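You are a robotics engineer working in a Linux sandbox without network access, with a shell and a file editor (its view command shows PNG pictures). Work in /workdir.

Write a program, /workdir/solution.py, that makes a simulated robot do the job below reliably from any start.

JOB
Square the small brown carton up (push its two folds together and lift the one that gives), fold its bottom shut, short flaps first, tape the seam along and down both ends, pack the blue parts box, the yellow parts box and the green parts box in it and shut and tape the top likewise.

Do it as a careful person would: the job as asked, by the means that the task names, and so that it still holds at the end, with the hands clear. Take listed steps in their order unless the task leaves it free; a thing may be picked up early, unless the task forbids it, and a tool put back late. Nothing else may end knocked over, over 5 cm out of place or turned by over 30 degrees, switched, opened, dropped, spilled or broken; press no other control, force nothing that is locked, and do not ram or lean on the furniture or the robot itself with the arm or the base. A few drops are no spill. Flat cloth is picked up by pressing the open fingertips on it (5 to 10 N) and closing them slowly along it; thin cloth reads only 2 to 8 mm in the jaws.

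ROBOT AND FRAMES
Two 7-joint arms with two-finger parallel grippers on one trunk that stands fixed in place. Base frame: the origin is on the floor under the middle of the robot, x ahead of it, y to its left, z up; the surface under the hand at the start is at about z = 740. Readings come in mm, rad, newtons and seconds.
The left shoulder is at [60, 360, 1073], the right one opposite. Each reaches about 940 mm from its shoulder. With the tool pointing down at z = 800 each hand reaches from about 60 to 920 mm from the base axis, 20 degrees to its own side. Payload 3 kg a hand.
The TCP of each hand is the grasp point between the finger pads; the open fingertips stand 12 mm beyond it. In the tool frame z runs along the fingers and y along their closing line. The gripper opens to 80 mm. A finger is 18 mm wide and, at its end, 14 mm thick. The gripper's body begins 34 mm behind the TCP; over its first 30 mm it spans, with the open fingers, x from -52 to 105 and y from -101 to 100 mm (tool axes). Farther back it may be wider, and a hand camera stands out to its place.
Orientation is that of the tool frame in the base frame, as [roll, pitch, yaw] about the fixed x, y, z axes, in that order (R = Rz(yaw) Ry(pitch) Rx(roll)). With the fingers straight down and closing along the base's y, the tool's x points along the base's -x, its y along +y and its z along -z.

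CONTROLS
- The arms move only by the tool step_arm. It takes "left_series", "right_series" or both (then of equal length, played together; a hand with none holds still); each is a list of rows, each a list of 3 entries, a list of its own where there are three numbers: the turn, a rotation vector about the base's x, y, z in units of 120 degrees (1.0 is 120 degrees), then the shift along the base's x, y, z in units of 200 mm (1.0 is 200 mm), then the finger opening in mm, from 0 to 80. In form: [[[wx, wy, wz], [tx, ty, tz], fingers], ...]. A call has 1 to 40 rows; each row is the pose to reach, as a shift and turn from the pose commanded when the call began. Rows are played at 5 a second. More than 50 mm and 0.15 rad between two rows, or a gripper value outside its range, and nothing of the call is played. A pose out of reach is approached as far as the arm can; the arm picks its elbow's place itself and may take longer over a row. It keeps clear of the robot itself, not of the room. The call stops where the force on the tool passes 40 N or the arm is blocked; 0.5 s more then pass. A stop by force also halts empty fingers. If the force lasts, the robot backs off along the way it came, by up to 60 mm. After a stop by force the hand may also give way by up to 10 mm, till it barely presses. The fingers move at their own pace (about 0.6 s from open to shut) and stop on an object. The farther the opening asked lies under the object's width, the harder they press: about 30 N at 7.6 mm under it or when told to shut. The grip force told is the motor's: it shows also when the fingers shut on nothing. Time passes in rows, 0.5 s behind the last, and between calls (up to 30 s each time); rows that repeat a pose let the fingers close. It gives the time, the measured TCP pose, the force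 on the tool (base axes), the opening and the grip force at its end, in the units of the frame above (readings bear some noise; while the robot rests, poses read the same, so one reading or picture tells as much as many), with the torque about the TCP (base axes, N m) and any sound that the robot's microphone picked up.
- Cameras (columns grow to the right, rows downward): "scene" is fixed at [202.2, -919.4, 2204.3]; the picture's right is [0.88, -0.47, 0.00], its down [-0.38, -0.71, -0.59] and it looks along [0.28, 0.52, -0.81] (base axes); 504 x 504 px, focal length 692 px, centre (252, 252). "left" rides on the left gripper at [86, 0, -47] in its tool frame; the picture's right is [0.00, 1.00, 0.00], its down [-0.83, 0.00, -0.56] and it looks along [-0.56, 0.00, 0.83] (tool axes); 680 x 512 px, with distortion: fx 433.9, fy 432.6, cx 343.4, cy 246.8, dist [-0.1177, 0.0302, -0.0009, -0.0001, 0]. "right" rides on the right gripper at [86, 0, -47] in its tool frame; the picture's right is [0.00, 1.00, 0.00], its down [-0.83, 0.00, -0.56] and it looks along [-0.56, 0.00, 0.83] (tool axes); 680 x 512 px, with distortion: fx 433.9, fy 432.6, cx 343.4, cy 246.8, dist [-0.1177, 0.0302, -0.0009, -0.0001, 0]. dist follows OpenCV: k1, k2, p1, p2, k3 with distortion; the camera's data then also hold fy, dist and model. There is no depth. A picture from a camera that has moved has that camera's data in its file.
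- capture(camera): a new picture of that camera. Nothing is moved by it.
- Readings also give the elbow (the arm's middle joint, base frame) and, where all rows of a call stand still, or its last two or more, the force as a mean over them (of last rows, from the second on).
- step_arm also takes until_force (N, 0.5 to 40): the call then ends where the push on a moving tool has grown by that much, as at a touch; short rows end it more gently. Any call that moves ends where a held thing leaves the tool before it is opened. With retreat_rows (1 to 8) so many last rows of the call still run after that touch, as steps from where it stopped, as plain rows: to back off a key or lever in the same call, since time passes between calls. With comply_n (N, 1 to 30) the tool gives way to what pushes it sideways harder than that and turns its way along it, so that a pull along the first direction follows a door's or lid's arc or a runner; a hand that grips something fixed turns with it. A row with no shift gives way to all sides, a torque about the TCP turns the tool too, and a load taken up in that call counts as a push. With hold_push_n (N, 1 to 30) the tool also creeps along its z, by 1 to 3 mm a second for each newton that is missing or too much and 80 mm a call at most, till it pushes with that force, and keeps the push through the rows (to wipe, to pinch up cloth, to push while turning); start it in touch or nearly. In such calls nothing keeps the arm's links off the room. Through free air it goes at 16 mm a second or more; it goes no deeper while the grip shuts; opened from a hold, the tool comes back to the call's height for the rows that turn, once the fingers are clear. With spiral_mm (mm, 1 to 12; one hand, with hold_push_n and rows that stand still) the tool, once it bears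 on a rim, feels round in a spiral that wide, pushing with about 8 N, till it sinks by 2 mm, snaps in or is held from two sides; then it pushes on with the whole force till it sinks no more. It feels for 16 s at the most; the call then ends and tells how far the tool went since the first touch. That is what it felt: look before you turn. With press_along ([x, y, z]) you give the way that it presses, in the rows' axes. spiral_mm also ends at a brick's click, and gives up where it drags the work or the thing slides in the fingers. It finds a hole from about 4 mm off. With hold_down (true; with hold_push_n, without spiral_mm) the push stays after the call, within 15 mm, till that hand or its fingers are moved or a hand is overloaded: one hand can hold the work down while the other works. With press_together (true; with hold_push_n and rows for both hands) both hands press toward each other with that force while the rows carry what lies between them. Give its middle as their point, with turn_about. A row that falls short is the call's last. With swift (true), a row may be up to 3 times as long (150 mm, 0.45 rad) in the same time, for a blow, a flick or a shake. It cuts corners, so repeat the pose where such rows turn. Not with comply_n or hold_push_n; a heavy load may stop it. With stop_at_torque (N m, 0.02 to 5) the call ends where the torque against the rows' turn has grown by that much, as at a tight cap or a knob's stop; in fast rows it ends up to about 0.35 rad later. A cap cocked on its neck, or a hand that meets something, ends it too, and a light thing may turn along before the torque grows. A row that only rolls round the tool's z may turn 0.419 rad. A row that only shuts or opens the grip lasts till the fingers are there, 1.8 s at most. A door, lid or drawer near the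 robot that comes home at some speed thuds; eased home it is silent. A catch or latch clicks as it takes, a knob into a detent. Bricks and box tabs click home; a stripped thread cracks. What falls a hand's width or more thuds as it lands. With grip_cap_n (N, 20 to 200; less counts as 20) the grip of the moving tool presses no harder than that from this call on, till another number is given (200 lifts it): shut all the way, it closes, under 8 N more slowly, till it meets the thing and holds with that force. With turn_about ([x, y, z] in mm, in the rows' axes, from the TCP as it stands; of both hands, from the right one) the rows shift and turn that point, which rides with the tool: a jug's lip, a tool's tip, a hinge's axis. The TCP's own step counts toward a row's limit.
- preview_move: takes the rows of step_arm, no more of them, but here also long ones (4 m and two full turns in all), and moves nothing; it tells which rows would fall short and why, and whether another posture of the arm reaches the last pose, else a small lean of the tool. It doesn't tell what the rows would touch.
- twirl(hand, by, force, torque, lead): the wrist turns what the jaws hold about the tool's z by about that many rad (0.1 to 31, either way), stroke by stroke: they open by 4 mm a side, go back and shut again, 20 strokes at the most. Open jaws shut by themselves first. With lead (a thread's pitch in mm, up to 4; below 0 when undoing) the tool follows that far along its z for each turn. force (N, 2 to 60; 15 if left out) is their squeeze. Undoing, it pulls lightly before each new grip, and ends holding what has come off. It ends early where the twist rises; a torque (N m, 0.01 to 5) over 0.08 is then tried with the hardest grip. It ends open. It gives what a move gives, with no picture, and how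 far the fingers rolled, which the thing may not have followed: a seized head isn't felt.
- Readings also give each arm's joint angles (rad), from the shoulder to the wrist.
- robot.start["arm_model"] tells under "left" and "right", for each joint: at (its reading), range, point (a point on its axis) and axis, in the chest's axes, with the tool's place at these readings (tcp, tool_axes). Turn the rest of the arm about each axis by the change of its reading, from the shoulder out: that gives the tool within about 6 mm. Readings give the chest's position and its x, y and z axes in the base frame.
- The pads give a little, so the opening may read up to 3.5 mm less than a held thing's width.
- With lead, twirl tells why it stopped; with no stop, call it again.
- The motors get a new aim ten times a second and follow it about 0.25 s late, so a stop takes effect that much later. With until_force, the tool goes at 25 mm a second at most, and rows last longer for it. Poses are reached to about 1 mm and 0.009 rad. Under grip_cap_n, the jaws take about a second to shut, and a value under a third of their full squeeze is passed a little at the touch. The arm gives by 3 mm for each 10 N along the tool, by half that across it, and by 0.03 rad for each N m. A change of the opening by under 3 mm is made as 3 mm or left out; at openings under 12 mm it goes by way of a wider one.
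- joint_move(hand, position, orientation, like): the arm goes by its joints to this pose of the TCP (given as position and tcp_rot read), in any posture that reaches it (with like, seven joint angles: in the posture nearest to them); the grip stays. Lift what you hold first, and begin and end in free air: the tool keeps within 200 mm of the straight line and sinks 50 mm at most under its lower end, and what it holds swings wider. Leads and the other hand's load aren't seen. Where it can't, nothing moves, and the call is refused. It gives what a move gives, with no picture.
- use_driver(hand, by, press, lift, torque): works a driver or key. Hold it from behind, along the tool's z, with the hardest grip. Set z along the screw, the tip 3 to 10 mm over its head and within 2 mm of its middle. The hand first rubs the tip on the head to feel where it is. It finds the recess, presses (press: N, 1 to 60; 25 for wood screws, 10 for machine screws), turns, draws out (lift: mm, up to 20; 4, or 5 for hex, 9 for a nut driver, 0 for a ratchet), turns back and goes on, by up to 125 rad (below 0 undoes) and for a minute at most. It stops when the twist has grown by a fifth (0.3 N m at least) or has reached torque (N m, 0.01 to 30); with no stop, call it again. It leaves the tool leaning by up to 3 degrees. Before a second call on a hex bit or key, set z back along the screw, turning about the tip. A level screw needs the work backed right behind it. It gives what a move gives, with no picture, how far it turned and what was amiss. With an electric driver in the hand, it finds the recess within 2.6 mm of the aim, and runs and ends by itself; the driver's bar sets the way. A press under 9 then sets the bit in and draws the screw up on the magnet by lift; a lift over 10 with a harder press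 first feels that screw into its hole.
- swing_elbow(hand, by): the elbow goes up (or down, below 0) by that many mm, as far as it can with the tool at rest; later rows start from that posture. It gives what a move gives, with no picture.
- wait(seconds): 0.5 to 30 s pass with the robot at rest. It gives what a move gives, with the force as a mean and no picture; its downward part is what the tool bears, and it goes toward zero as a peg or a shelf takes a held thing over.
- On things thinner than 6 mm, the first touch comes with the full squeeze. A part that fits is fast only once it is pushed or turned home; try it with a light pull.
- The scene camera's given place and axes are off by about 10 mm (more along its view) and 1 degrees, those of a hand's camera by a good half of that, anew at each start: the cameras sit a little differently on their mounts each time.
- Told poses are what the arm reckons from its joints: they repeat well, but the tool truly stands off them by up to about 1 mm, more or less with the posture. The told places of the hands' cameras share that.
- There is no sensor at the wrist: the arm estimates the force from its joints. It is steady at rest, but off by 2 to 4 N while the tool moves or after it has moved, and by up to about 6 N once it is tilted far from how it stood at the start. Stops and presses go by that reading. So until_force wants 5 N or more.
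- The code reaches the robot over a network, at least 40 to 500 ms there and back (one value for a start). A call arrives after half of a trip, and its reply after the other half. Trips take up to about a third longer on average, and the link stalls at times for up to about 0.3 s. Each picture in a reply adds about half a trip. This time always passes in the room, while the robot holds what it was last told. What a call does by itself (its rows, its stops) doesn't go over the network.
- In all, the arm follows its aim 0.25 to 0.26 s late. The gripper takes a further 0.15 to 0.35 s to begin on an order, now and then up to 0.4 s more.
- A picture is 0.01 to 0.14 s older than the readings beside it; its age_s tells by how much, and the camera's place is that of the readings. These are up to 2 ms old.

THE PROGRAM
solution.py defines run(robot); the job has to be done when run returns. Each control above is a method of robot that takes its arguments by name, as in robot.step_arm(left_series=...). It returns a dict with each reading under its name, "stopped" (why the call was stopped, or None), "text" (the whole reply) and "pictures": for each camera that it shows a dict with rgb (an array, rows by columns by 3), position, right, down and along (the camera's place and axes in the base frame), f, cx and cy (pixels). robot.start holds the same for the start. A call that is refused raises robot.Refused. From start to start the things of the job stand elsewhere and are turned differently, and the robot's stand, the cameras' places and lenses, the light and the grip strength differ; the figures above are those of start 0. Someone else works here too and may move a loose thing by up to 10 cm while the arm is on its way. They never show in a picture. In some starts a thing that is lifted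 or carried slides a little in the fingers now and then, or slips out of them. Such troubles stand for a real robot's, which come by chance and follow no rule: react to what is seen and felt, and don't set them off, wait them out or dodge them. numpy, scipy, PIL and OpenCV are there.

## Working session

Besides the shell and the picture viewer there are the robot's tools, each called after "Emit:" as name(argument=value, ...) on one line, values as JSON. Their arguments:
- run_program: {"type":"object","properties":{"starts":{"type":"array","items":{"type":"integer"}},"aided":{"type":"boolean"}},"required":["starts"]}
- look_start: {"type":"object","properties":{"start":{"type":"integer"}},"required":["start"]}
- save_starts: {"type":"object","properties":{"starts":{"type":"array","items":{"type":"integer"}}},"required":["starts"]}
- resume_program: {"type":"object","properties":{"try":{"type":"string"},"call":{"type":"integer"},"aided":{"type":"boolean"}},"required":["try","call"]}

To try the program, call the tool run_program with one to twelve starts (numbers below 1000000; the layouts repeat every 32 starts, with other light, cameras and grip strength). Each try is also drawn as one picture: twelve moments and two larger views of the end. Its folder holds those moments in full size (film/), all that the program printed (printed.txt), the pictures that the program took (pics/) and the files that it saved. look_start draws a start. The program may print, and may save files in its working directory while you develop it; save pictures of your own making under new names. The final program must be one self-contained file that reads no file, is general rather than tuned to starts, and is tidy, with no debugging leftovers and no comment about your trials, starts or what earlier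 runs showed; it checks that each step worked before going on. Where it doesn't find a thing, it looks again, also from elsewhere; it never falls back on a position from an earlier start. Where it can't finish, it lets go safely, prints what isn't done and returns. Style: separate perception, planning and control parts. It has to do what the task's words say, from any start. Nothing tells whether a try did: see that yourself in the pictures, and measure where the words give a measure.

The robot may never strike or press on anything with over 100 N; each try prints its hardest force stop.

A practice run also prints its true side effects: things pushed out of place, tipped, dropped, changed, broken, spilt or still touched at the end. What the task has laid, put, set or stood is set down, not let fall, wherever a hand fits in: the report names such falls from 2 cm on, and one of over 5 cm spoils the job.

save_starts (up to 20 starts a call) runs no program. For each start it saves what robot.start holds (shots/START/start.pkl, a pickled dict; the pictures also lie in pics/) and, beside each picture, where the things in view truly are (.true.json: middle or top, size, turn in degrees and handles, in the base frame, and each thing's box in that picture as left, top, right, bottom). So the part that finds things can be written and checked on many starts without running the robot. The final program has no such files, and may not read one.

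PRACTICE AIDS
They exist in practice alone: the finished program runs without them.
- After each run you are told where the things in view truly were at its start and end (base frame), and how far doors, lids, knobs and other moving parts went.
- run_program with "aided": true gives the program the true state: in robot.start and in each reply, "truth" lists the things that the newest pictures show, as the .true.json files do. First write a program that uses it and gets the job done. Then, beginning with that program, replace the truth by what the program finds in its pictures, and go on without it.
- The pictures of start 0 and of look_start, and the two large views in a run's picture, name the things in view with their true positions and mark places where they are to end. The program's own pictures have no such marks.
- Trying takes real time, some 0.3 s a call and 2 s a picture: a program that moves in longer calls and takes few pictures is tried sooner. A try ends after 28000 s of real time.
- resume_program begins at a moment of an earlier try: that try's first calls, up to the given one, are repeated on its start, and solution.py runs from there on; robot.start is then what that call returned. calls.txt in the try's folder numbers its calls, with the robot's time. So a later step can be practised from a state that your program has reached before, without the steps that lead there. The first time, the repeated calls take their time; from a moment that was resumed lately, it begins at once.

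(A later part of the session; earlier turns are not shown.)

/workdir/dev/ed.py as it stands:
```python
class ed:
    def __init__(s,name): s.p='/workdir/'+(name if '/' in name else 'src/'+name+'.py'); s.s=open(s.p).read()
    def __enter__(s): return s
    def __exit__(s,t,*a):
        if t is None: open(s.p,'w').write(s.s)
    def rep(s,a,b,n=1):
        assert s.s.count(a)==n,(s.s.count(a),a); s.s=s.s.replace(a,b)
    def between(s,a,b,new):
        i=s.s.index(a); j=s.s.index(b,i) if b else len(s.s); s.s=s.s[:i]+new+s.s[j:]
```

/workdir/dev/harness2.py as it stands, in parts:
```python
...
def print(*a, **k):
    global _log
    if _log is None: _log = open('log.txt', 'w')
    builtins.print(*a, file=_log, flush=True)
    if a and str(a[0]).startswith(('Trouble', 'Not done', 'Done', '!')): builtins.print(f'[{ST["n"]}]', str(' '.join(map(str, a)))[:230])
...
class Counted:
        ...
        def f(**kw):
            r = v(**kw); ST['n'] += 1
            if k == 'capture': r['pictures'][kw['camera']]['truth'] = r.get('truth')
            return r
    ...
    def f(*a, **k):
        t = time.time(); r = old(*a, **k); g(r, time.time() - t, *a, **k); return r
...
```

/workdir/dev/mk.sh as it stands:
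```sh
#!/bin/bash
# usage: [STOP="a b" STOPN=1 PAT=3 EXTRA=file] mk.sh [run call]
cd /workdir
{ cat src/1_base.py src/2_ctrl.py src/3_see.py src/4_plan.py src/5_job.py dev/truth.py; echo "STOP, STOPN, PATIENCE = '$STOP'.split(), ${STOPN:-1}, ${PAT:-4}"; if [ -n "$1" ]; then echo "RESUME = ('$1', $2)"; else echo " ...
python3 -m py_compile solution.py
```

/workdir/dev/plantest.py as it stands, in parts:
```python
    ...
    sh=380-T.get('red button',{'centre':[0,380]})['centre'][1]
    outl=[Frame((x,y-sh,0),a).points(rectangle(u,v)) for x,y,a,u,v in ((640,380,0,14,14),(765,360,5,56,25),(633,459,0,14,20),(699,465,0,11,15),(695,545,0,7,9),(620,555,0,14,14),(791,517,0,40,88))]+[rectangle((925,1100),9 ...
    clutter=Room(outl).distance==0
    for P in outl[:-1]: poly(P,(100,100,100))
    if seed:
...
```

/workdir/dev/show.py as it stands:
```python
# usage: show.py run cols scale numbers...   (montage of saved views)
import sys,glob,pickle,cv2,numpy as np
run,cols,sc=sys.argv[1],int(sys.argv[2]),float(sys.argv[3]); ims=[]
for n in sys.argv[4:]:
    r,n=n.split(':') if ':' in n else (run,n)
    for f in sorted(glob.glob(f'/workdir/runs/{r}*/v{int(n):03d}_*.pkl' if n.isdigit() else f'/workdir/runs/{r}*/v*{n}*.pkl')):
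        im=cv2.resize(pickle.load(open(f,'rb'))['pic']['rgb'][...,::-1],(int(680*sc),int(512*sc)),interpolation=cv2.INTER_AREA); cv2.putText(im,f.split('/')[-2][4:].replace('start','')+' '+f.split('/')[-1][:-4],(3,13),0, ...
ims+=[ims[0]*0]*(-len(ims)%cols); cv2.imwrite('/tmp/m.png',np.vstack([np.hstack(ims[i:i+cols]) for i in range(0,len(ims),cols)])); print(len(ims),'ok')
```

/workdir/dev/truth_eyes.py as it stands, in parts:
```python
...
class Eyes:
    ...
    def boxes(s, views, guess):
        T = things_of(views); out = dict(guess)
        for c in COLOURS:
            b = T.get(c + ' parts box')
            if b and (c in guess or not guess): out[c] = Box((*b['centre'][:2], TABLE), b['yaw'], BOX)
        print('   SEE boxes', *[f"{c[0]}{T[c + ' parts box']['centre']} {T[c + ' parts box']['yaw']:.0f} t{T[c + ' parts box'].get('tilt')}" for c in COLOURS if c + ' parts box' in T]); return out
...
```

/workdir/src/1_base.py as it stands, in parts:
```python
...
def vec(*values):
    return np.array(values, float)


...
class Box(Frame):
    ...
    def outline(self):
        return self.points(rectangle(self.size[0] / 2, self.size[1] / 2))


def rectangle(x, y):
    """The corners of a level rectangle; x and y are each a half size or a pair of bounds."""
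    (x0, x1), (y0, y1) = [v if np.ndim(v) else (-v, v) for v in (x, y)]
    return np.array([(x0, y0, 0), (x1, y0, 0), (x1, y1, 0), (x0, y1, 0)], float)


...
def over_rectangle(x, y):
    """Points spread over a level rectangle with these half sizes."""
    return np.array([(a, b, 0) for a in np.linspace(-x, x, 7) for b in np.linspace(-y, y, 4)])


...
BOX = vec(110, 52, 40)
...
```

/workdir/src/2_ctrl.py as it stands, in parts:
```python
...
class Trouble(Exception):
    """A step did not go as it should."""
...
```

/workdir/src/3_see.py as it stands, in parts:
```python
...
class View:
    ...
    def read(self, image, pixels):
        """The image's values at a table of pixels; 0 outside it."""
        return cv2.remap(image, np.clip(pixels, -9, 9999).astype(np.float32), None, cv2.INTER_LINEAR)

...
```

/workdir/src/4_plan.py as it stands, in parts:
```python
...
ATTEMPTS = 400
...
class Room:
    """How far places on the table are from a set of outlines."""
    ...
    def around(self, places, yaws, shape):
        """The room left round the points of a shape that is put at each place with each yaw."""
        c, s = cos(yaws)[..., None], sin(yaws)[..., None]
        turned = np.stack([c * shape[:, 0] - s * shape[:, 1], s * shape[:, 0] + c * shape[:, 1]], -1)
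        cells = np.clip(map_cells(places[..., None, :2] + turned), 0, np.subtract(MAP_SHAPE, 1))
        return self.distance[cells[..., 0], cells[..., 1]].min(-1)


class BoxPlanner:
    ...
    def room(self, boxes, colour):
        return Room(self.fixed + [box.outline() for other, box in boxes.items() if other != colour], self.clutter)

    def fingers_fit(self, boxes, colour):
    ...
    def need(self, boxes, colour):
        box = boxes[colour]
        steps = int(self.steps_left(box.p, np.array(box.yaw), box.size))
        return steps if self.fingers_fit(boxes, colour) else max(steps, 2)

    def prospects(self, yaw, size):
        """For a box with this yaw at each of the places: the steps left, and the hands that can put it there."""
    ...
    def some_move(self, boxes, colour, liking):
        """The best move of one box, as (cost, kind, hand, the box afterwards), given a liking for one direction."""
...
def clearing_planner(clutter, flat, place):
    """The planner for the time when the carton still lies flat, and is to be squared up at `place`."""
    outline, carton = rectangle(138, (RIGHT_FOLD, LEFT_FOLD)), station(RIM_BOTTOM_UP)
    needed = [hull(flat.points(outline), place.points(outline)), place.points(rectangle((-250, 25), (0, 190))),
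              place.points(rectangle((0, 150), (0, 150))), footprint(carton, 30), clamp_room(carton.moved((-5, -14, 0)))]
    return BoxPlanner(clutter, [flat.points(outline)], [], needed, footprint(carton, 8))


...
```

View /tmp/m.png

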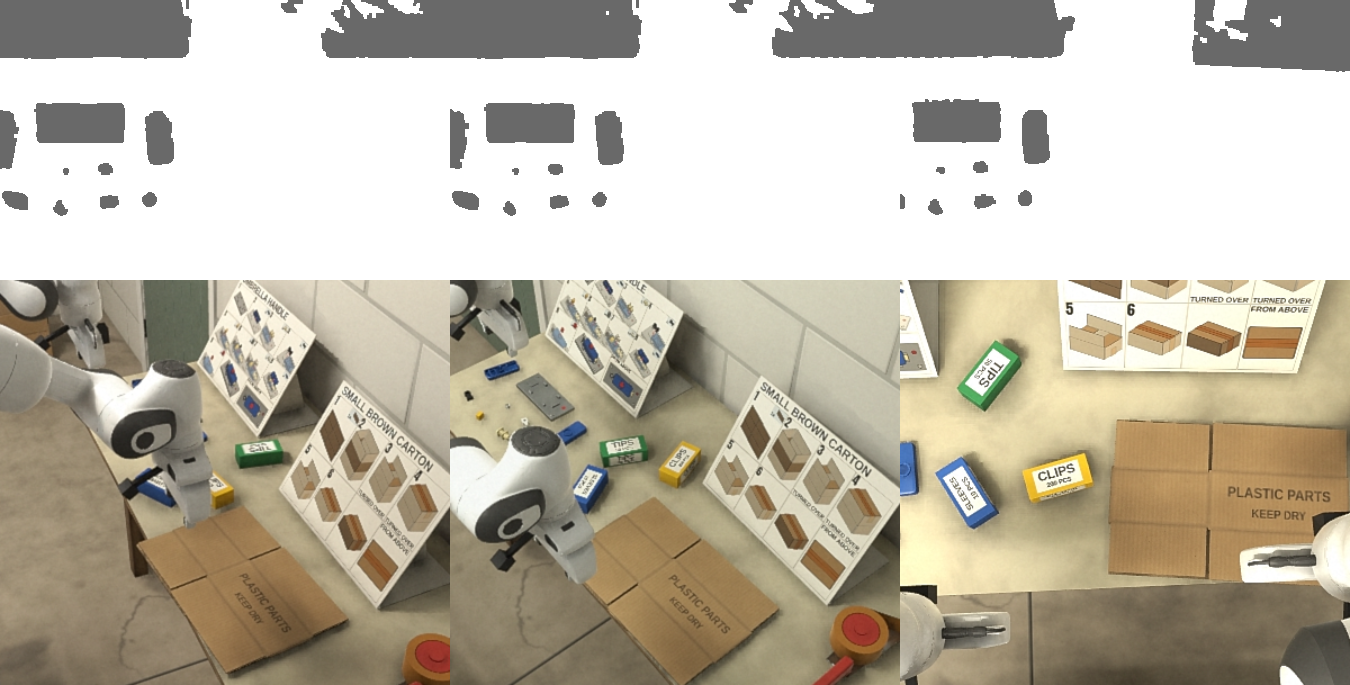

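```bash
cd /workdir; python3 - <<'E'
import sys; sys.path.insert(0,'dev')
from ed import ed
with ed('dev/plantest.py') as f:
    f.rep("+[rectangle((925,1100),900)]","+[rectangle((925,1100),(300-sh,900)),rectangle((920,1100),(-700,36-sh))]")
    f.rep("for P in outl[:-1]","for P in outl")
with ed('4_plan') as f:
    f.rep("""        return Room(self.fixed + [box.outline() for other, box in boxes.items() if other != colour], self.clutter)
""","""        clutter = self.clutter & (Room([boxes[colour].outline()]).distance > 6)
        return Room(self.fixed + [box.outline() for other, box in boxes.items() if other != colour], clutter)
""")
E
(timeout 560 python3 dev/plantest.py 0 > /tmp/pl0.txt &  timeout 560 python3 dev/plantest.py 1 > /tmp/pl1.txt; wait); paste -d'\n' /tmp/pl0.txt | cut -c1-170; grep -E "FAIL|LOOP" /tmp/pl1.txt
```

```text
 0 y-100 y:ll . | | g:dl b:ll . / y:ll . / /  2s
 1 y-100 y:ll b:ll . | | / g:dl y:ll . / /  3s
 2 y-100 | | b:ll . / y:ll . / g:dl . /  2s
 3 y-165 y:ll . | | / y:ll . / g:dl . /  2s
 4 y-100 b:ll . | | / y:ll . / g:dl . /  2s
 5 y-60 y:ll b:ll . | | g:dl b:ll . / y:ll . / /  4s
 6 y-80 | | b:ll . / y:ll . / g:dl . /  2s
 7 y-200 b:ll . | | / g:dl y:ll . / /  2s
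 8 y-170 y:ll . | | / / g:dl . /  1s
 9 y-230 FAIL {'blue': ([655.0, -23.0], 90), 'yellow': ([851.0, -108.0], -15), 'green': ([750.0, 11.0], -120)} 5s
10 y-80 g:dl . | | g:ll b:dl . / y:ll . / /  4s
11 y-210 g:ll . | | b:ll . / y:dl . / /  2s
12 y-150 b:ll . | | / y:ll . / g:dl . /  2s
13 y-250 FAIL {'blue': ([689.0, -23.0], -152), 'yellow': ([906.0, -98.0], 19), 'green': ([826.0, 21.0], -26)} 5s
14 y-230 FAIL {'blue': ([602.0, -6.0], 40), 'yellow': ([735.0, 74.0], -50), 'green': ([857.0, -65.0], 53)} 3s
15 y-100 y:ll . | | / y:ll . / g:dl . /  2s
16 y-250 y:dl . | | / y:ll . / g:dl . /  2s
17 y-70 | | b:dl . / g:dl y:ll . / /  2s
18 y-150 | | / g:dl y:ll . / /  1s
19 y-280 FAIL {'blue': ([655.0, -41.0], 94), 'yellow': ([730.0, -60.0], -93), 'green': ([839.0, -95.0], 122)} 4s
20 y-120 y:ll . | | b:ll . / y:ll . / g:dl . /  2s
21 y-160 | | b:dl . / g:dl y:ll . / /  2s
22 y-180 b:ll . | | b:ll . / / g:dl . /  2s
23 y-210 b:ll . | g:dl . | / / g:ll . /  2s
24 y-50 y:ll b:ll . | | g:dl b:ll . / y:ll . / /  4s
25 y-220 b:ll y:ll . | | / / g:ll . /  2s
26 y-120 y:ll . | | b:ll . / / g:dl . /  2s
27 y-210 y:ll . | | / / g:ll . /  1s
28 y-220 y:dl b:ll . | | / / g:dl . /  3s
29 y-150 | | / y:ll . / g:dl . /  1s
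30 y-130 g:lr b:ll . | | b:ll . / y:ll . / /  3s
31 y-170 b:ll . | | / g:dl y:ll . / /  2s
 9 y-230 FAIL {'blue': ([655.0, -23.0], 90), 'yellow': ([851.0, -108.0], -15), 'green': ([827.0, 24.0], -120)} 4s
13 y-250 FAIL {'blue': ([639.0, 57.0], -152), 'yellow': ([906.0, -98.0], 19), 'green': ([826.0, 21.0], -26)} 7s
14 y-230 FAIL {'blue': ([602.0, -6.0], 40), 'yellow': ([767.0, -12.0], -50), 'green': ([857.0, -65.0], 53)} 4s
30 y-130 FAIL {'blue': ([625.0, 8.0], 70), 'yellow': ([678.0, 169.0], 17), 'green': ([750.0, -43.0], 6)} 5s
```

```bash
cd /workdir; python3 - <<'E'
import cv2,numpy as np
im=cv2.imread('/tmp/p0.png'); W,H=400,225
t=lambda s:cv2.resize(im[(s//4)*H:(s//4+1)*H,(s%4)*W:(s%4+1)*W],None,fx=1.6,fy=1.6)
cv2.imwrite('/tmp/m.png',np.vstack([np.hstack([t(9),t(13)]),np.hstack([t(14),t(19)])]))
E
```

```text
(no output)
```

View /tmp/m.png

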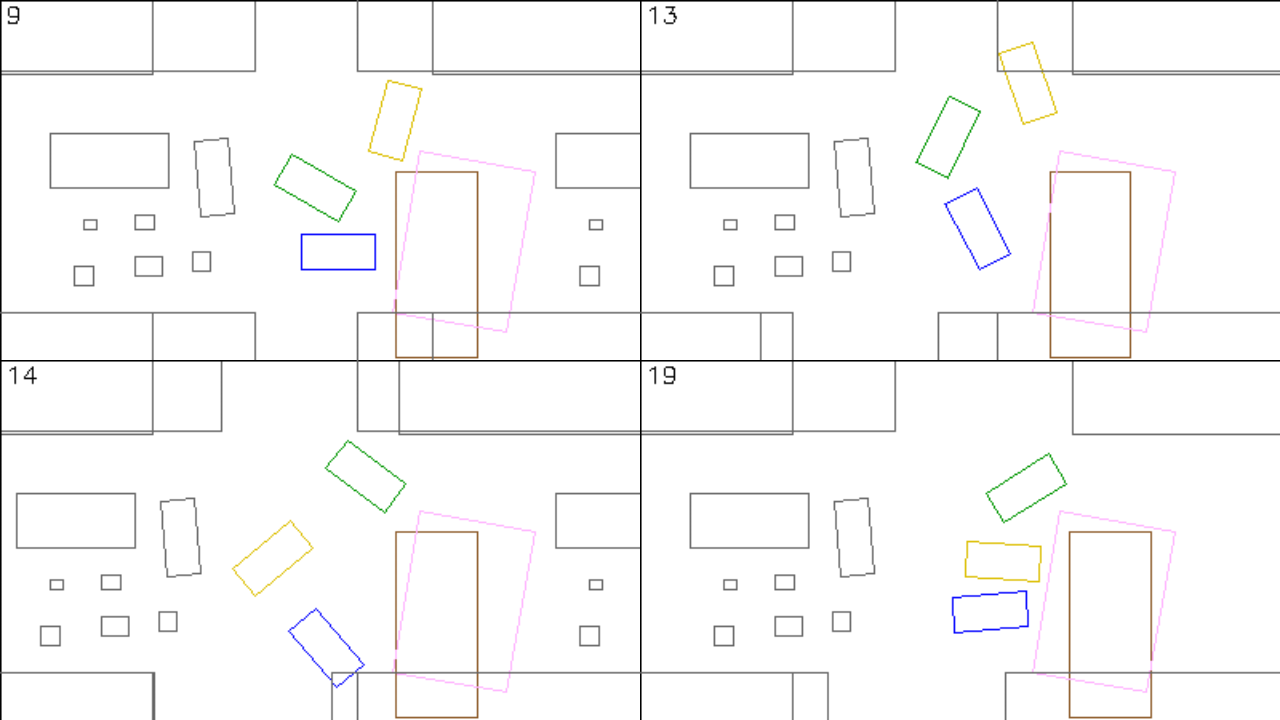

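```bash
cd /workdir; cat > /tmp/dbg.py <<'E'
import sys; sys.argv=['x','0',sys.argv[1]]
exec(open('/workdir/dev/plantest.py').read())
P=clearing_planner(clutter,flat,place)
print({k:P.need(boxes,k) for k in boxes})
for k in boxes:
    m=P.some_move(boxes,k,np.zeros(3)); print(k,m and (m[:3],m[3].p,m[3].yaw,P.need({**boxes,k:m[3]},k)))
for yaw in (0,90,120):
    st,h=P.prospects(yaw,BOX); room=Room(P.fixed,clutter); g=room.around(P.places,np.array(yaw*1.),over_rectangle(55,26))
    a=np.where(g>11,st,9).reshape(25,-1)[::-1,::-1]; print(yaw)
    for r,x in zip(a[::2],range(872,0,-24)): print(x,''.join('.' if v==9 else str(v) for v in r))
E
python3 /tmp/dbg.py 19
```

```text
19 y-280 FAIL {'blue': ([655.0, -41.0], 94), 'yellow': ([730.0, -60.0], -93), 'green': ([839.0, -95.0], 122)} 4s
{'blue': 3, 'yellow': 3, 'green': 4}
blue ((np.float64(1.0165349960327148), 'drag', 'left'), array([632.,  54., 740.]), 94.0, 0)
yellow ((np.float64(1.4352499893733432), 'drag', 'left'), array([752.,  54., 740.]), -93.0, 1)
green ((np.float64(1.0), 'drag', 'left'), array([824.,  30., 740.]), 122.0, 2)
0
872 .......................2222222244444444..
848 ....................22222222224444444444.
824 ....................22222222224444444444.
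800 ....................22222224444444444444.
776 ....................11222224444444333333.
752 ....................11111134443333333333.
728 ....................11111133333333333333.
704 ....................11100033333333333333.
680 ....................00000033333333333333.
656 ....................00000033333333333333.
632 .................00000000033333333333333.
608 .........................................
584 .........................................
90
872 22222222222222222222222222222224444444...
848 ......................2222222244444444...
824 ......................2222222244444444...
800 ......................2222222444444444...
776 ......................2224444444443333...
752 ......................1133444433333333...
728 .......................133333333333333...
704 .......................033333333333333...
680 ......................0033333333333333...
656 ....................000033333333333333...
632 ....................000000011333333333...
608 ....................000000111333333333...
584 .........................................
120
872 ....................22222222222444444....
848 .....................2222222224444444....
824 ......................222222224444444....
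800 ......................222222244444444....
776 .......................22222444444333....
752 .......................11334443333333....
728 .......................13333333333333....
704 ......................103333333333333....
680 ...................100033333333333333....
656 ....................00000333333333333....
632 ....................00000333333333333....
608 .........................................
584 .........................................
```

```bash
cd /workdir; python3 - <<'E'
import sys; sys.path.insert(0,'dev')
from ed import ed
with ed('4_plan') as f:
    f.rep("np.append(dice.normal(0, 1 / 300, 2), 0))","np.append(dice.normal(0, dice.choice([1 / 300, 1 / 60]), 2), 0))")
    f.rep("rank = cost + self.prospects(yaw, box.size)[0] + cramped","rank = cost + STEP_COSTS[self.prospects(yaw, box.size)[0]] + cramped")
    f.rep("ATTEMPTS = 400","ATTEMPTS = 400\nSTEP_COSTS = vec(0, 1, 2, 5, 6)")
E
timeout 560 python3 dev/plantest.py 0 9 13 14 19 & timeout 560 python3 dev/plantest.py 1 9 13 14 19 30 > /tmp/pl1.txt; wait; cat /tmp/pl1.txt
```

```text
 9 y-230 FAIL {'blue': ([655.0, -23.0], 90), 'yellow': ([851.0, -108.0], -15), 'green': ([750.0, 11.0], -120)} 4s
13 y-250 FAIL {'blue': ([689.0, -23.0], -152), 'yellow': ([906.0, -98.0], 19), 'green': ([826.0, 21.0], -26)} 6s
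14 y-230 FAIL {'blue': ([602.0, -6.0], 40), 'yellow': ([735.0, 74.0], -50), 'green': ([857.0, -65.0], 53)} 3s
19 y-280 FAIL {'blue': ([655.0, -41.0], 94), 'yellow': ([730.0, -60.0], -93), 'green': ([839.0, -95.0], 122)} 4s
 9 y-230 FAIL {'blue': ([655.0, -23.0], 90), 'yellow': ([840.0, -43.0], -15), 'green': ([750.0, 11.0], -120)} 4s
13 y-250 FAIL {'blue': ([689.0, -23.0], -152), 'yellow': ([906.0, -98.0], 19), 'green': ([826.0, 21.0], -26)} 6s
14 y-230 FAIL {'blue': ([692.0, -22.0], 40), 'yellow': ([735.0, 74.0], -50), 'green': ([857.0, -65.0], 53)} 3s
19 y-280 y:lr g:dl . | | / / g:dl . /  2s
30 y-130 b:ll g:lr . | | b:ll . / y:ll . / /  3s
```

```bash
cd /workdir; for s in 14 9 13; do python3 /tmp/dbg.py $s | head -5; done; python3 /tmp/dbg.py 14 | tail -42 | cut -c1-4,20-
```

```text
14 y-230 FAIL {'blue': ([602.0, -6.0], 40), 'yellow': ([735.0, 74.0], -50), 'green': ([857.0, -65.0], 53)} 3s
{'blue': 3, 'yellow': 1, 'green': 4}
blue ((np.float64(1.0737649917602539), 'lift', 'left'), array([620.,  30., 740.]), 90.0, 0)
yellow ((np.float64(1.0), 'lift', 'left'), array([668., 114., 740.]), 150.0, 0)
green ((np.float64(1.0), 'drag', 'left'), array([836., -18., 740.]), 53.0, 2)
 9 y-230 FAIL {'blue': ([655.0, -23.0], 90), 'yellow': ([851.0, -108.0], -15), 'green': ([750.0, 11.0], -120)} 4s
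{'blue': 3, 'yellow': 4, 'green': 3}
blue ((np.float64(1.0), 'drag', 'left'), array([632.,  42., 740.]), 90.0, 0)
yellow ((np.float64(1.7749678645815168), 'drag', 'right'), array([848., -18., 740.]), -15.0, 2)
green ((np.float64(1.3465714250292096), 'lift', 'left'), array([632.,  90., 740.]), 0.0, 0)
13 y-250 FAIL {'blue': ([689.0, -23.0], -152), 'yellow': ([906.0, -98.0], 19), 'green': ([826.0, 21.0], -26)} 6s
{'blue': 3, 'yellow': 4, 'green': 2}
blue ((np.float64(1.0), 'lift', 'left'), array([656.,  30., 740.]), 0.0, 0)
yellow ((np.float64(1.3583085673195976), 'drag', 'right'), array([872., -78., 740.]), 19.0, 4)
green ((np.float64(1.5474028382982525), 'drag', 'left'), array([656., 102., 740.]), -26.0, 0)
0
872 ....222222222222444.......
848 222222222222222444444.....
824 .22222222222222444444.....
800 .22222222222444444444.....
776 .11111122222444444433.....
752 .11111111113444333333.....
728 .11111111113333333333.....
704 .11111110003333333333.....
680 .11110000003333333333.....
656 .10000000003333333333.....
632 000000000003333333333.....
608 ..........................
584 ..........................
90
872 222222222222222244........
848 ...222222222222444........
824 ...222222222222444........
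800 ...222222222224444........
776 ...111122244444444........
752 ...111111334444333........
728 ...111111333333333........
704 ...111110333333333........
680 ...110000333333333........
656 110000000333333333........
632 000000000003333333........
608 000000000003333333........
584 ..........................
120
872 .22222222222222244........
848 ..2222222222222444........
824 ...222222222222444........
800 ...222222222224444........
776 ...111122222244444........
752 ....11111133444333........
728 ....11111333333333........
704 ..1111110333333333........
680 111110003333333333........
656 .10000000033333333........
632 .00000000033333333........
608 ..........................
584 ..........................
```

```bash
cd /workdir; python3 - <<'E'
import sys; sys.path.insert(0,'dev')
from ed import ed
with ed('4_plan') as f:
    f.rep("""            if best is not None and attempt >= 20 * len(best):
                return best
        raise Trouble('there is no way to get the parts boxes within reach')
""","""            if best is not None and attempt >= 20 * len(best):
                break
        if best is None:
            raise Trouble('there is no way to get the parts boxes within reach')
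        return best
""")
    f.rep("for attempt in range(ATTEMPTS)","for attempt in range(400)")
    f.rep("ATTEMPTS = 400\n","")
E
timeout 570 python3 dev/plantest.py 2 > /tmp/pl0.txt & timeout 570 python3 dev/plantest.py 1 > /tmp/pl1.txt; wait; timeout 100 python3 dev/plantest.py 0 9 13 14 19;  grep -E "FAIL|LOOP|^( 9|13|14|19)" /tmp/pl1.txt /tmp/pl0.txt; wc -l /tmp/pl?.txt
```

```text
 9 y-230 b:dl g:ll y:dr . | | / g:ll y:dl . / /  7s
13 y-250 b:ll g:dl y:dr . | | / g:ll y:dl . / /  8s
14 y-230 b:ll y:ll g:dl . | | / / g:ll . /  3s
19 y-280 g:dl b:dl y:lr . | | / y:ll . / g:dl . /  5s
/tmp/pl1.txt: 9 y-230 b:dl g:ll y:dl . | | / g:ll y:dl . / /  8s
/tmp/pl1.txt:13 y-250 b:ll g:dl y:dr . | | / g:ll y:dl . / /  8s
/tmp/pl1.txt:14 y-230 y:ll g:dl b:ll . | | / / g:ll . /  4s
/tmp/pl1.txt:19 y-280 y:lr g:dl . | | / / g:dl . /  2s
/tmp/pl0.txt: 9 y-230 b:ll g:lr y:dr . | | / g:ll y:dl . / /  6s
/tmp/pl0.txt:13 y-250 b:ll g:dl y:dr . | | / g:ll y:dl . / /  7s
/tmp/pl0.txt:14 y-230 b:ll y:ll g:dl . | | / / g:ll . /  5s
/tmp/pl0.txt:19 y-280 b:dl y:lr . | | / / g:dl . /  3s
  32 /tmp/pl0.txt
  32 /tmp/pl1.txt
  64 total
```

```bash
cd /workdir; dev/mk.sh
```

```text
(no output)
```

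Emit:
run_program(starts=[41,57,51,35], aided=true)

```text
start 41: the program ran to its end; ended at 945 s after 395 calls; force stops 0; side effects: none; picture: runs/061_start41/film.png
truly, at the start (base frame, mm): small brown carton middle [676.0, -310.0, 742.0], turned -79.0 degrees; blue parts box middle [655.0, -23.0, 760.0], turned 90.0 degrees; small brown carton inside top [633.0, -319.0, 828.0], turned -79.0 degrees; yellow parts box middle [851.0, -108.0, 760.0], turned -15.0 degrees; green parts box middle [750.0, 11.0, 760.0], turned -120.0 degrees; small brown carton left bottom flap middle [581.0, -294.0, 749.0], turned to 0.0 degrees (shut 90.0, open 0.0); small brown carton front bottom flap middle [584.0, -329.0, 742.0], turned to 0.0 degrees (shut 90.0, open 0.0); red button middle [640.0, 180.0, 746.0], turned -90.0 degrees; blue upper shell middle [760.0, 160.0, 750.0], turned 5.0 degrees; small brown carton back bottom flap middle [618.0, -495.0, 752.0], turned to 0.0 degrees (shut 90.0, open 0.0); cream shaft socket middle [633.0, 259.0, 750.0], turned -80.0 degrees; white catch middle [699.0, 265.0, 745.0], turned -105.0 degrees; small brown carton left wall middle [670.0, -276.0, 749.0], turned to 2.0 degrees (shut 90.0, open 0.0); small brown carton right bottom flap middle [628.0, -529.0, 745.0], turned to -0.0 degrees (shut 90.0, open 0.0); steel spring middle [695.0, 345.0, 744.0], turned -90.0 degrees; yellow lock block middle [620.0, 355.0, 748.0], turned -70.0 degrees
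truly, at the end (base frame, mm): small brown carton middle [656.0, -301.0, 792.0], turned 170.0 degrees; small brown carton front top flap middle [664.0, -259.0, 843.0], turned to 90.2 degrees (shut 90.0, open 0.0)
truly, parts that move: small brown carton left bottom flap turns from 90 (shut) to 0 (open) degrees: 0 at the start, 0 to 116.7 on the way, 89.7 at the end; small brown carton front bottom flap turns from 90 (shut) to 0 (open) degrees: 0 at the start, -3.8 to 90.3 on the way, 90 at the end; small brown carton back bottom flap turns from 90 (shut) to 0 (open) degrees: 0 at the start, -2.9 to 90.3 on the way, 90 at the end; small brown carton left wall turns from 90 (shut) to 0 (open) degrees: 2 at the start, 2 to 90.1 on the way, 89.2 at the end; small brown carton right bottom flap turns from 90 (shut) to 0 (open) degrees: -0 at the start, -0.1 to 118.3 on the way, 89.7 at the end; small brown carton left top flap turns from 90 (shut) to 0 (open) degrees: 0 at the start, -0.5 to 116.6 on the way, 90 at the end; small brown carton front top flap turns from 90 (shut) to 0 (open) degrees: 0 at the start, -5.6 to 90.3 on the way, 90.2 at the end; small brown carton back wall turns from 90 (shut) to 0 (open) degrees: 178 at the start, 89.9 to 178 on the way, 90.8 at the end
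[395] Done.

start 57: the program ran to its end; ended at 955 s after 460 calls; force stops 0; side effects: none; picture: runs/061_start57/film.png
truly, at the start (base frame, mm): small brown carton middle [725.0, -290.0, 742.0], turned -89.0 degrees; blue parts box middle [604.0, 9.0, 760.0], turned 96.0 degrees; small brown carton inside top [680.0, -291.0, 828.0], turned -89.0 degrees; yellow parts box middle [695.0, 5.0, 760.0], turned -69.0 degrees; green parts box middle [788.0, 98.0, 760.0], turned 93.0 degrees; red button middle [640.0, 230.0, 746.0], turned -90.0 degrees; blue upper shell middle [760.0, 210.0, 750.0], turned 5.0 degrees; cream shaft socket middle [633.0, 309.0, 750.0], turned -80.0 degrees; white catch middle [699.0, 315.0, 745.0], turned -105.0 degrees; small brown carton left bottom flap middle [634.0, -257.0, 749.0], turned to 0.0 degrees (shut 90.0, open 0.0); small brown carton front bottom flap middle [631.0, -292.0, 742.0], turned to 0.0 degrees (shut 90.0, open 0.0); steel spring middle [695.0, 395.0, 744.0], turned -90.0 degrees; yellow lock block middle [620.0, 405.0, 748.0], turned -70.0 degrees; small brown carton back bottom flap middle [635.0, -462.0, 752.0], turned to 0.0 degrees (shut 90.0, open 0.0); small brown carton left wall middle [724.0, -255.0, 749.0], turned to 2.0 degrees (shut 90.0, open 0.0); small brown carton right bottom flap middle [639.0, -497.0, 745.0], turned to -0.0 degrees (shut 90.0, open 0.0)
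truly, at the end (base frame, mm): small brown carton middle [660.0, -296.0, 792.0], turned 170.0 degrees; blue parts box middle [586.0, -179.0, 767.0], turned 84.0 degrees; yellow lock block middle [620.0, 405.0, 748.0], turned -70.0 degrees; cream shaft socket middle [633.0, 309.0, 750.0], turned -80.0 degrees; small brown carton front top flap middle [660.0, -296.0, 886.0], turned to 0.0 degrees (shut 90.0, open 0.0); steel spring middle [695.0, 395.0, 744.0], turned -90.0 degrees; red button middle [640.0, 230.0, 746.0], turned -90.0 degrees; white catch middle [699.0, 315.0, 745.0], turned -105.0 degrees; small brown carton right top flap middle [553.0, -189.0, 882.0], turned to -0.0 degrees (shut 90.0, open 0.0)
truly, parts that move: small brown carton left bottom flap turns from 90 (shut) to 0 (open) degrees: 0 at the start, 0 to 116.7 on the way, 89.8 at the end; small brown carton front bottom flap turns from 90 (shut) to 0 (open) degrees: 0 at the start, -3.8 to 90.3 on the way, 90.1 at the end; small brown carton back bottom flap turns from 90 (shut) to 0 (open) degrees: 0 at the start, -3 to 90.3 on the way, 90 at the end; small brown carton left wall turns from 90 (shut) to 0 (open) degrees: 2 at the start, 2 to 91.4 on the way, 87.7 at the end; small brown carton right bottom flap turns from 90 (shut) to 0 (open) degrees: -0 at the start, -0 to 118.5 on the way, 89.8 at the end; small brown carton back wall turns from 90 (shut) to 0 (open) degrees: 178 at the start, 88.6 to 178 on the way, 92.3 at the end; small brown carton right wall turns from 90 (shut) to 0 (open) degrees: 2 at the start, 2 to 91.4 on the way, 87.7 at the end; small brown carton left top flap turns from 90 (shut) to 0 (open) degrees: 0 at the start, 0 to 0 on the way, 0 at the end
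[229] ! moved yellow [655.  31. 760.] -> [617.  67. 760.] tilt 0 in pick
[287] Trouble in pack: the green parts box is not in the carton.
[346] Trouble in pack: there is no way to get the parts boxes within reach.
[400] Trouble in look_round: not found: green.
[460] Trouble in pack: there is no way to get the parts boxes within reach.
[460] Not done: packing the green parts box; shutting and taping its top.

start 51: the program ran to its end; ended at 921 s after 382 calls; force stops 0; side effects: none; picture: runs/061_start51/film.png
truly, at the start (base frame, mm): small brown carton middle [730.0, -300.0, 742.0], turned -90.0 degrees; blue parts box middle [655.0, -41.0, 760.0], turned 94.0 degrees; small brown carton inside top [686.0, -300.0, 828.0], turned -90.0 degrees; yellow parts box middle [730.0, -60.0, 760.0], turned -93.0 degrees; green parts box middle [839.0, -95.0, 760.0], turned 122.0 degrees; small brown carton back bottom flap middle [636.0, -470.0, 752.0], turned to 0.0 degrees (shut 90.0, open 0.0); small brown carton front bottom flap middle [636.0, -300.0, 742.0], turned to 0.0 degrees (shut 90.0, open 0.0); small brown carton left bottom flap middle [640.0, -265.0, 749.0], turned to 0.0 degrees (shut 90.0, open 0.0); small brown carton back wall middle [730.0, -470.0, 752.0], turned to 178.0 degrees (shut 90.0, open 0.0); small brown carton left wall middle [730.0, -265.0, 749.0], turned to 2.0 degrees (shut 90.0, open 0.0); yellow lock block middle [620.0, 355.0, 748.0], turned -70.0 degrees; small brown carton back top flap middle [824.0, -470.0, 752.0], turned to 0.0 degrees (shut 90.0, open 0.0)
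truly, at the end (base frame, mm): small brown carton middle [654.0, -305.0, 792.0], turned 172.0 degrees; small brown carton front top flap middle [660.0, -262.0, 843.0], turned to 90.2 degrees (shut 90.0, open 0.0); small brown carton right top flap middle [587.0, -207.0, 839.0], turned to 90.0 degrees (shut 90.0, open 0.0)
truly, parts that move: small brown carton back bottom flap turns from 90 (shut) to 0 (open) degrees: 0 at the start, -2.9 to 90.3 on the way, 90 at the end; small brown carton front bottom flap turns from 90 (shut) to 0 (open) degrees: 0 at the start, -3.7 to 90.3 on the way, 90 at the end; small brown carton left bottom flap turns from 90 (shut) to 0 (open) degrees: 0 at the start, 0 to 117.1 on the way, 89.7 at the end; small brown carton back wall turns from 90 (shut) to 0 (open) degrees: 178 at the start, 89.4 to 178 on the way, 90.8 at the end; small brown carton left wall turns from 90 (shut) to 0 (open) degrees: 2 at the start, 2 to 90.6 on the way, 89.2 at the end; small brown carton back top flap turns from 90 (shut) to 0 (open) degrees: 0 at the start, -0.4 to 90.3 on the way, 90.3 at the end; small brown carton left top flap turns from 90 (shut) to 0 (open) degrees: 0 at the start, -0.1 to 116.2 on the way, 90 at the end; small brown carton right bottom flap turns from 90 (shut) to 0 (open) degrees: -0 at the start, -0.5 to 119.6 on the way, 89.7 at the end
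[382] Done.

start 35: the program ran to its end; ended at 203 s after 81 calls; force stops 0; side effects: none; picture: runs/061_start35/film.png
truly, at the start (base frame, mm): small brown carton middle [657.0, -166.0, 742.0], turned -84.0 degrees; blue parts box middle [619.0, 88.0, 760.0], turned 121.0 degrees; small brown carton inside top [612.0, -170.0, 828.0], turned -84.0 degrees; yellow parts box middle [731.0, 41.0, 760.0], turned -79.0 degrees; green parts box middle [890.0, 118.0, 760.0], turned 169.0 degrees; small brown carton front bottom flap middle [563.0, -175.0, 742.0], turned to 0.0 degrees (shut 90.0, open 0.0); small brown carton left bottom flap middle [564.0, -139.0, 749.0], turned to 0.0 degrees (shut 90.0, open 0.0); small brown carton back bottom flap middle [580.0, -344.0, 752.0], turned to 0.0 degrees (shut 90.0, open 0.0); small brown carton left wall middle [653.0, -131.0, 749.0], turned to 2.0 degrees (shut 90.0, open 0.0); small brown carton back wall middle [673.0, -335.0, 752.0], turned to 178.0 degrees (shut 90.0, open 0.0); small brown carton right bottom flap middle [587.0, -378.0, 745.0], turned to -0.0 degrees (shut 90.0, open 0.0); small brown carton right wall middle [677.0, -370.0, 745.0], turned to 2.0 degrees (shut 90.0, open 0.0); small brown carton front top flap middle [750.0, -157.0, 742.0], turned to 0.0 degrees (shut 90.0, open 0.0); small brown carton left top flap middle [743.0, -122.0, 749.0], turned to 0.0 degrees (shut 90.0, open 0.0); red button middle [640.0, 280.0, 746.0], turned -90.0 degrees; small brown carton back top flap middle [767.0, -326.0, 752.0], turned to 0.0 degrees (shut 90.0, open 0.0)
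truly, at the end (base frame, mm): small brown carton middle [657.0, -166.0, 742.0], turned -84.0 degrees; blue parts box middle [619.0, 88.0, 760.0], turned 121.0 degrees; small brown carton inside top [612.0, -170.0, 828.0], turned -84.0 degrees; yellow parts box middle [731.0, 41.0, 760.0], turned -79.0 degrees; green parts box middle [890.0, 118.0, 760.0], turned 169.0 degrees; cream shaft socket middle [633.0, 358.0, 750.0], turned -80.0 degrees; yellow lock block middle [620.0, 455.0, 748.0], turned -70.0 degrees; red button middle [640.0, 280.0, 746.0], turned -90.0 degrees; white catch middle [699.0, 365.0, 745.0], turned -105.0 degrees; steel spring middle [695.0, 445.0, 744.0], turned -90.0 degrees; small brown carton right bottom flap middle [587.0, -378.0, 745.0], turned to -0.0 degrees (shut 90.0, open 0.0); small brown carton back bottom flap middle [580.0, -344.0, 752.0], turned to 0.0 degrees (shut 90.0, open 0.0); blue upper shell middle [760.0, 260.0, 750.0], turned 5.0 degrees; small brown carton right wall middle [677.0, -370.0, 745.0], turned to 2.0 degrees (shut 90.0, open 0.0)
truly, parts that move: small brown carton front bottom flap turns from 90 (shut) to 0 (open) degrees: 0 at the start, 0 to 0 on the way, 0 at the end; small brown carton left bottom flap turns from 90 (shut) to 0 (open) degrees: 0 at the start, 0 to 0 on the way, 0 at the end; small brown carton back bottom flap turns from 90 (shut) to 0 (open) degrees: 0 at the start, 0 to 0 on the way, 0 at the end; small brown carton left wall turns from 90 (shut) to 0 (open) degrees: 2 at the start, 2 to 2 on the way, 2 at the end; small brown carton back wall turns from 90 (shut) to 0 (open) degrees: 178 at the start, 178 to 178 on the way, 178 at the end; small brown carton right bottom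 flap turns from 90 (shut) to 0 (open) degrees: -0 at the start, -0 to -0 on the way, -0 at the end; small brown carton right wall turns from 90 (shut) to 0 (open) degrees: 2 at the start, 2 to 2 on the way, 2 at the end; small brown carton front top flap turns from 90 (shut) to 0 (open) degrees: 0 at the start, 0 to 0 on the way, 0 at the end
[19] Trouble in square_up: there is no way to get the parts boxes within reach.
[39] Trouble in square_up: there is no way to get the parts boxes within reach.
[60] Trouble in square_up: there is no way to get the parts boxes within reach.
[81] Trouble in square_up: there is no way to get the parts boxes within reach.
[81] Not done: squaring the carton up; shutting and taping its bottom; packing the blue parts box; packing the yellow parts box; packing the green parts box; shutting and taping its top.
```

View /workdir/runs/061_start41/film.png

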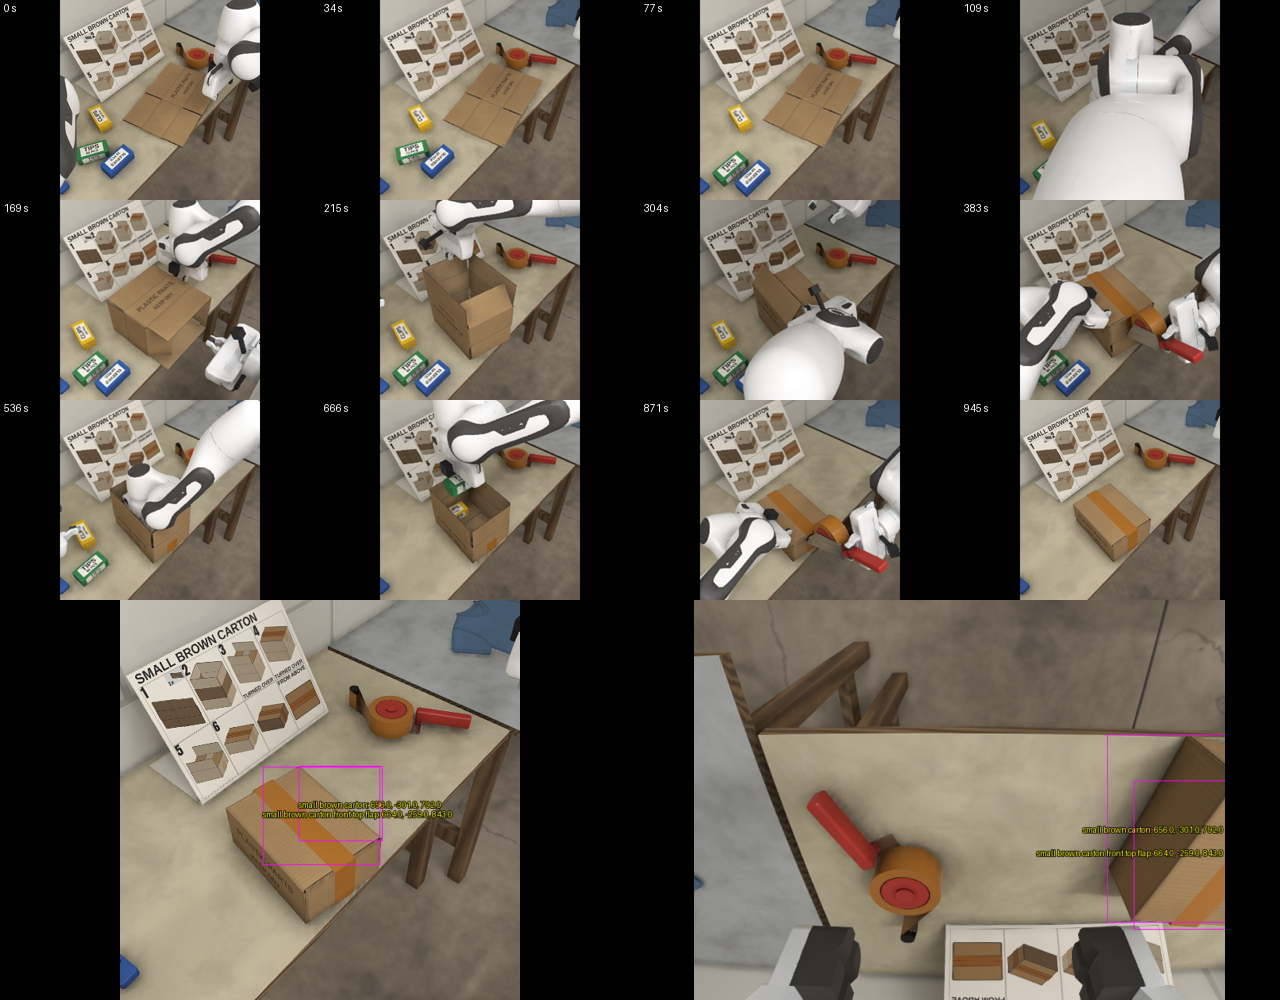

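```bash
cd /workdir; grep -E "BOX|CARTON|Trouble|==" runs/061_start57/log.txt | sed -n '/== pack/,$p' | head -32 | cut -c1-200; echo; head -12 runs/061_start35/log.txt | cut -c1-200; python3 dev/show.py 061_start57 3 0.6 pack | head; ls runs/061_start57/v*pack*
```

```text
== pack @202 t=454
    [204] BOX blue [643.7 124.4 740. ] 0 40 err [-0.3 -1.6 -0.9]  (0.86, 384, 0.97) 0.1s 
    [206] BOX blue [643.3 124.7 740. ] 2 40 err [-0.7 -1.3  0.8]  (0.88, 336, 0.77) (0.54, 192, 0.44) (0.78, 235, 0.65) 0.2s 
    [212] CARTON see_carton [ 672.1 -211.4  839.6] 80.1 op91.7 [-2. -0.  1. -1.] err[-1.5  0.2  0.5 -0.6] [-3. -0.  0. -1.] (8, 0.98, 1456, 0.86) 0.6s 
    [224] CARTON pack [ 671.7 -211.5  839.6] 79.8 op92.0 [-3. -0.  1.  0.] err[-1.6  0.   0.2 -0.3] [-3. -0.  0.  0.] (8, 0.98, 2215, 0.88) 0.9s 
    [224] BOX blue [ 582.8 -180.6  746.6] 83 52 err [-2.2 -1.6 -1. ]  (0.68, 144, 0.98) (0.67, 271, 0.95) (0.86, 159, 0.93) 0.2s 
== pack @224 t=508
    [227] BOX yellow [654.9  29.7 740. ] 0 40 err [-0.1 -1.3  0.1]  (0.86, 384, 0.97) 0.1s 
    [229] BOX yellow None err None  (0.15, 316, 0.26) (0.35, 240, 0.43) (0.44, 172, 0.52) 0.2s ([617.0, 67.0, 760.0], 0)
    [231] BOX yellow [616.3  65.7 740. ] -0 40 err [-0.7 -1.3 -0.1]  (0.1, 300, 0.34) (0.93, 348, 0.98) 0.1s 
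== pack @231 t=523
    [233] BOX yellow [615.8  65.6 740. ] -0 40 err [-1.2 -1.4 -0.2]  (0.99, 283, 0.97) 0.1s 
    [235] BOX yellow [615.5  65.7 740. ] -1 40 err [-1.5 -1.3 -1.3]  (0.95, 309, 0.82) 0.1s 
    [241] CARTON see_carton [ 671.4 -211.1  839.6] 80.2 op91.7 [-2. -0.  1. -1.] err[-1.2  0.3  0.6 -0.6] [-2. -0.  0. -1.] (8, 0.96, 1631, 0.86) 0.5s 
    [252] CARTON pack [ 672.3 -211.5  839.6] 79.8 op92.0 [-2. -0.  1. -0.] err[-1.5 -0.1  0.2 -0.3] [-2. -0.  0. -0.] (8, 0.99, 2212, 0.87) 0.6s 
    [252] BOX yellow [ 763.  -210.8  746.6] 78 40 err [ 0.  -0.8  0.4]  (0.77, 318, 0.98) 0.0s 
== pack @252 t=570
    [256] BOX green [787.9  97.1 740. ] 93 40 err [-0.1 -0.9 -0.2]  (1.0, 366, 0.97) 0.1s 
    [258] BOX green [787.8  96.8 740. ] 93 40 err [-0.2 -1.2 -0.2]  (0.99, 294, 0.96) 0.1s 
    [266] BOX green [681.3  -6.4 740. ] 30 40 err [ 0.3 -0.4  0. ]  (1.0, 366, 0.97) 0.1s 
    [270] BOX green [681.2  -6.5 740. ] 29 40 err [ 0.2 -0.5 -0.6]  (0.99, 268, 0.94) 0.1s 
    [272] BOX green [681.8  -6.7 740. ] 29 40 err [ 0.8 -0.7 -1.2]  (0.93, 301, 0.76) (0.87, 246, 0.6) (0.14, 268, 0.23) 0.2s 
    [278] CARTON see_carton [ 672.4 -211.4  839.6] 79.8 op92.0 [-1. -0.  1. -1.] err[-1.4 -0.2  0.2 -0.3] [-1. -0.  1. -1.] (8, 0.98, 1487, 0.84) 0.5s 
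    [287] CARTON pack [ 672.3 -211.5  839.6] 79.7 op92.0 [-1.  0.  1. -0.] err[-1.5 -0.1  0.2 -0.3] [-1.  0.  0. -0.] (8, 0.97, 2212, 0.87) 0.6s 
    [287] BOX green None err None  (0.98, 90, 0.97) (0.98, 90, 0.97) (0.69, 169, 0.87) (0.49, 139, 0.88) 0.3s ([676.0, -193.0, 764.0], 0)
Trouble in pack: the green parts box is not in the carton.
== look_round @289 t=653
    [307] CARTON look_round [ 672.8 -211.7  839.6] 79.6 op92.3 [ 0. -0.  1.  0.] err[-1.6 -0.6 -0.   0. ] [ 0. -0.  1.  0.] (8, 0.94, 4984, 0.88) 1.0s 
    [307] BOX green None err None  (0.0, 1015, 0.03) (0.85, 27, 0.75) 10 more 2.5s ([676.0, -193.0, 764.0], 0)
    [325] CARTON look_round [ 672.8 -211.5  839.6] 79.7 op92.2 [-0. -0. -0. -0.] err[-1.4 -0.6  0.1 -0.1] [-0. -0. -1. -0.] (8, 0.95, 5463, 0.88) 1.0s 
    [325] BOX green None err None  (0.0, 952, 0.04) (0.88, 10, 0.64) 9 more 2.2s ([676.0, -193.0, 764.0], 0)
    [343] CARTON look_round [ 672.5 -211.9  839.6] 79.6 op92.4 [ 0. -0. -0.  0.] err[-1.8 -0.3 -0.   0.1] [ 0. -0. -1.  0.] (8, 0.93, 5365, 0.87) 1.0s 

== look_round @0 t=0
CALIB True [(array([ 0.2,  0.3,  0.7, -1.4, -1.1, -9.8]), [0.12999999523162842, 0.27000001072883606]), (array([ 0. ,  0.2, -0.3, -0.7, -0.6, -3.1]), [0.09000000357627869, 0.18000000715255737])] 3.0s
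    [18] CARTON look_round [ 658.4 -166.1  740. ] 5.5 op2.0 [ 0. -0. -0. -0.] err[ 1.4 -0.2 -0.5 -0. ] [ 0. -0. -0. -0.] (8, 0.99, 6272, 0.74) 2.6s 
    [18] GUN [ 827.7 -644.9  769. ] 8.4 err [-0.6  0.3 -0.6] (0.97, 1144) 0.8s
    [18] BOX blue [619.5  88.2 740. ] 120 40 err [ 0.5  0.2 -0.5]  (0.93, 1258, 0.98) 0.8s 
    [18] BOX yellow [732.   40.1 740. ] 101 40 err [ 1.  -0.9 -0.2]  (0.92, 1188, 0.99) 0.7s 
    [18] BOX green [892.2 117.2 740. ] 170 40 err [ 2.2 -0.8  0.6]  (0.94, 972, 0.98) 0.7s 
== square_up @19 t=28
Trouble in square_up: there is no way to get the parts boxes within reach.
== look_round @19 t=28
    [37] CARTON look_round [ 658.5 -166.1  740. ] 5.5 op2.0 [ 0. -0. -0.  0.] err[ 1.5 -0.2 -0.5 -0. ] [ 0. -0. -0.  0.] (8, 1.0, 6667, 0.74) 1.0s 
    [37] GUN [ 828.7 -644.9  769. ] 7.6 err [ 0.4  0.1 -1.4] (0.97, 993) 0.4s
12 ok
runs/061_start57/v211_pack_l.pkl
runs/061_start57/v212_pack_r.pkl
runs/061_start57/v223_pack_l.pkl
runs/061_start57/v224_pack_r.pkl
runs/061_start57/v240_pack_l.pkl
runs/061_start57/v241_pack_r.pkl
runs/061_start57/v251_pack_l.pkl
runs/061_start57/v252_pack_r.pkl
runs/061_start57/v277_pack_l.pkl
runs/061_start57/v278_pack_r.pkl
runs/061_start57/v286_pack_l.pkl
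runs/061_start57/v287_pack_r.pkl
```

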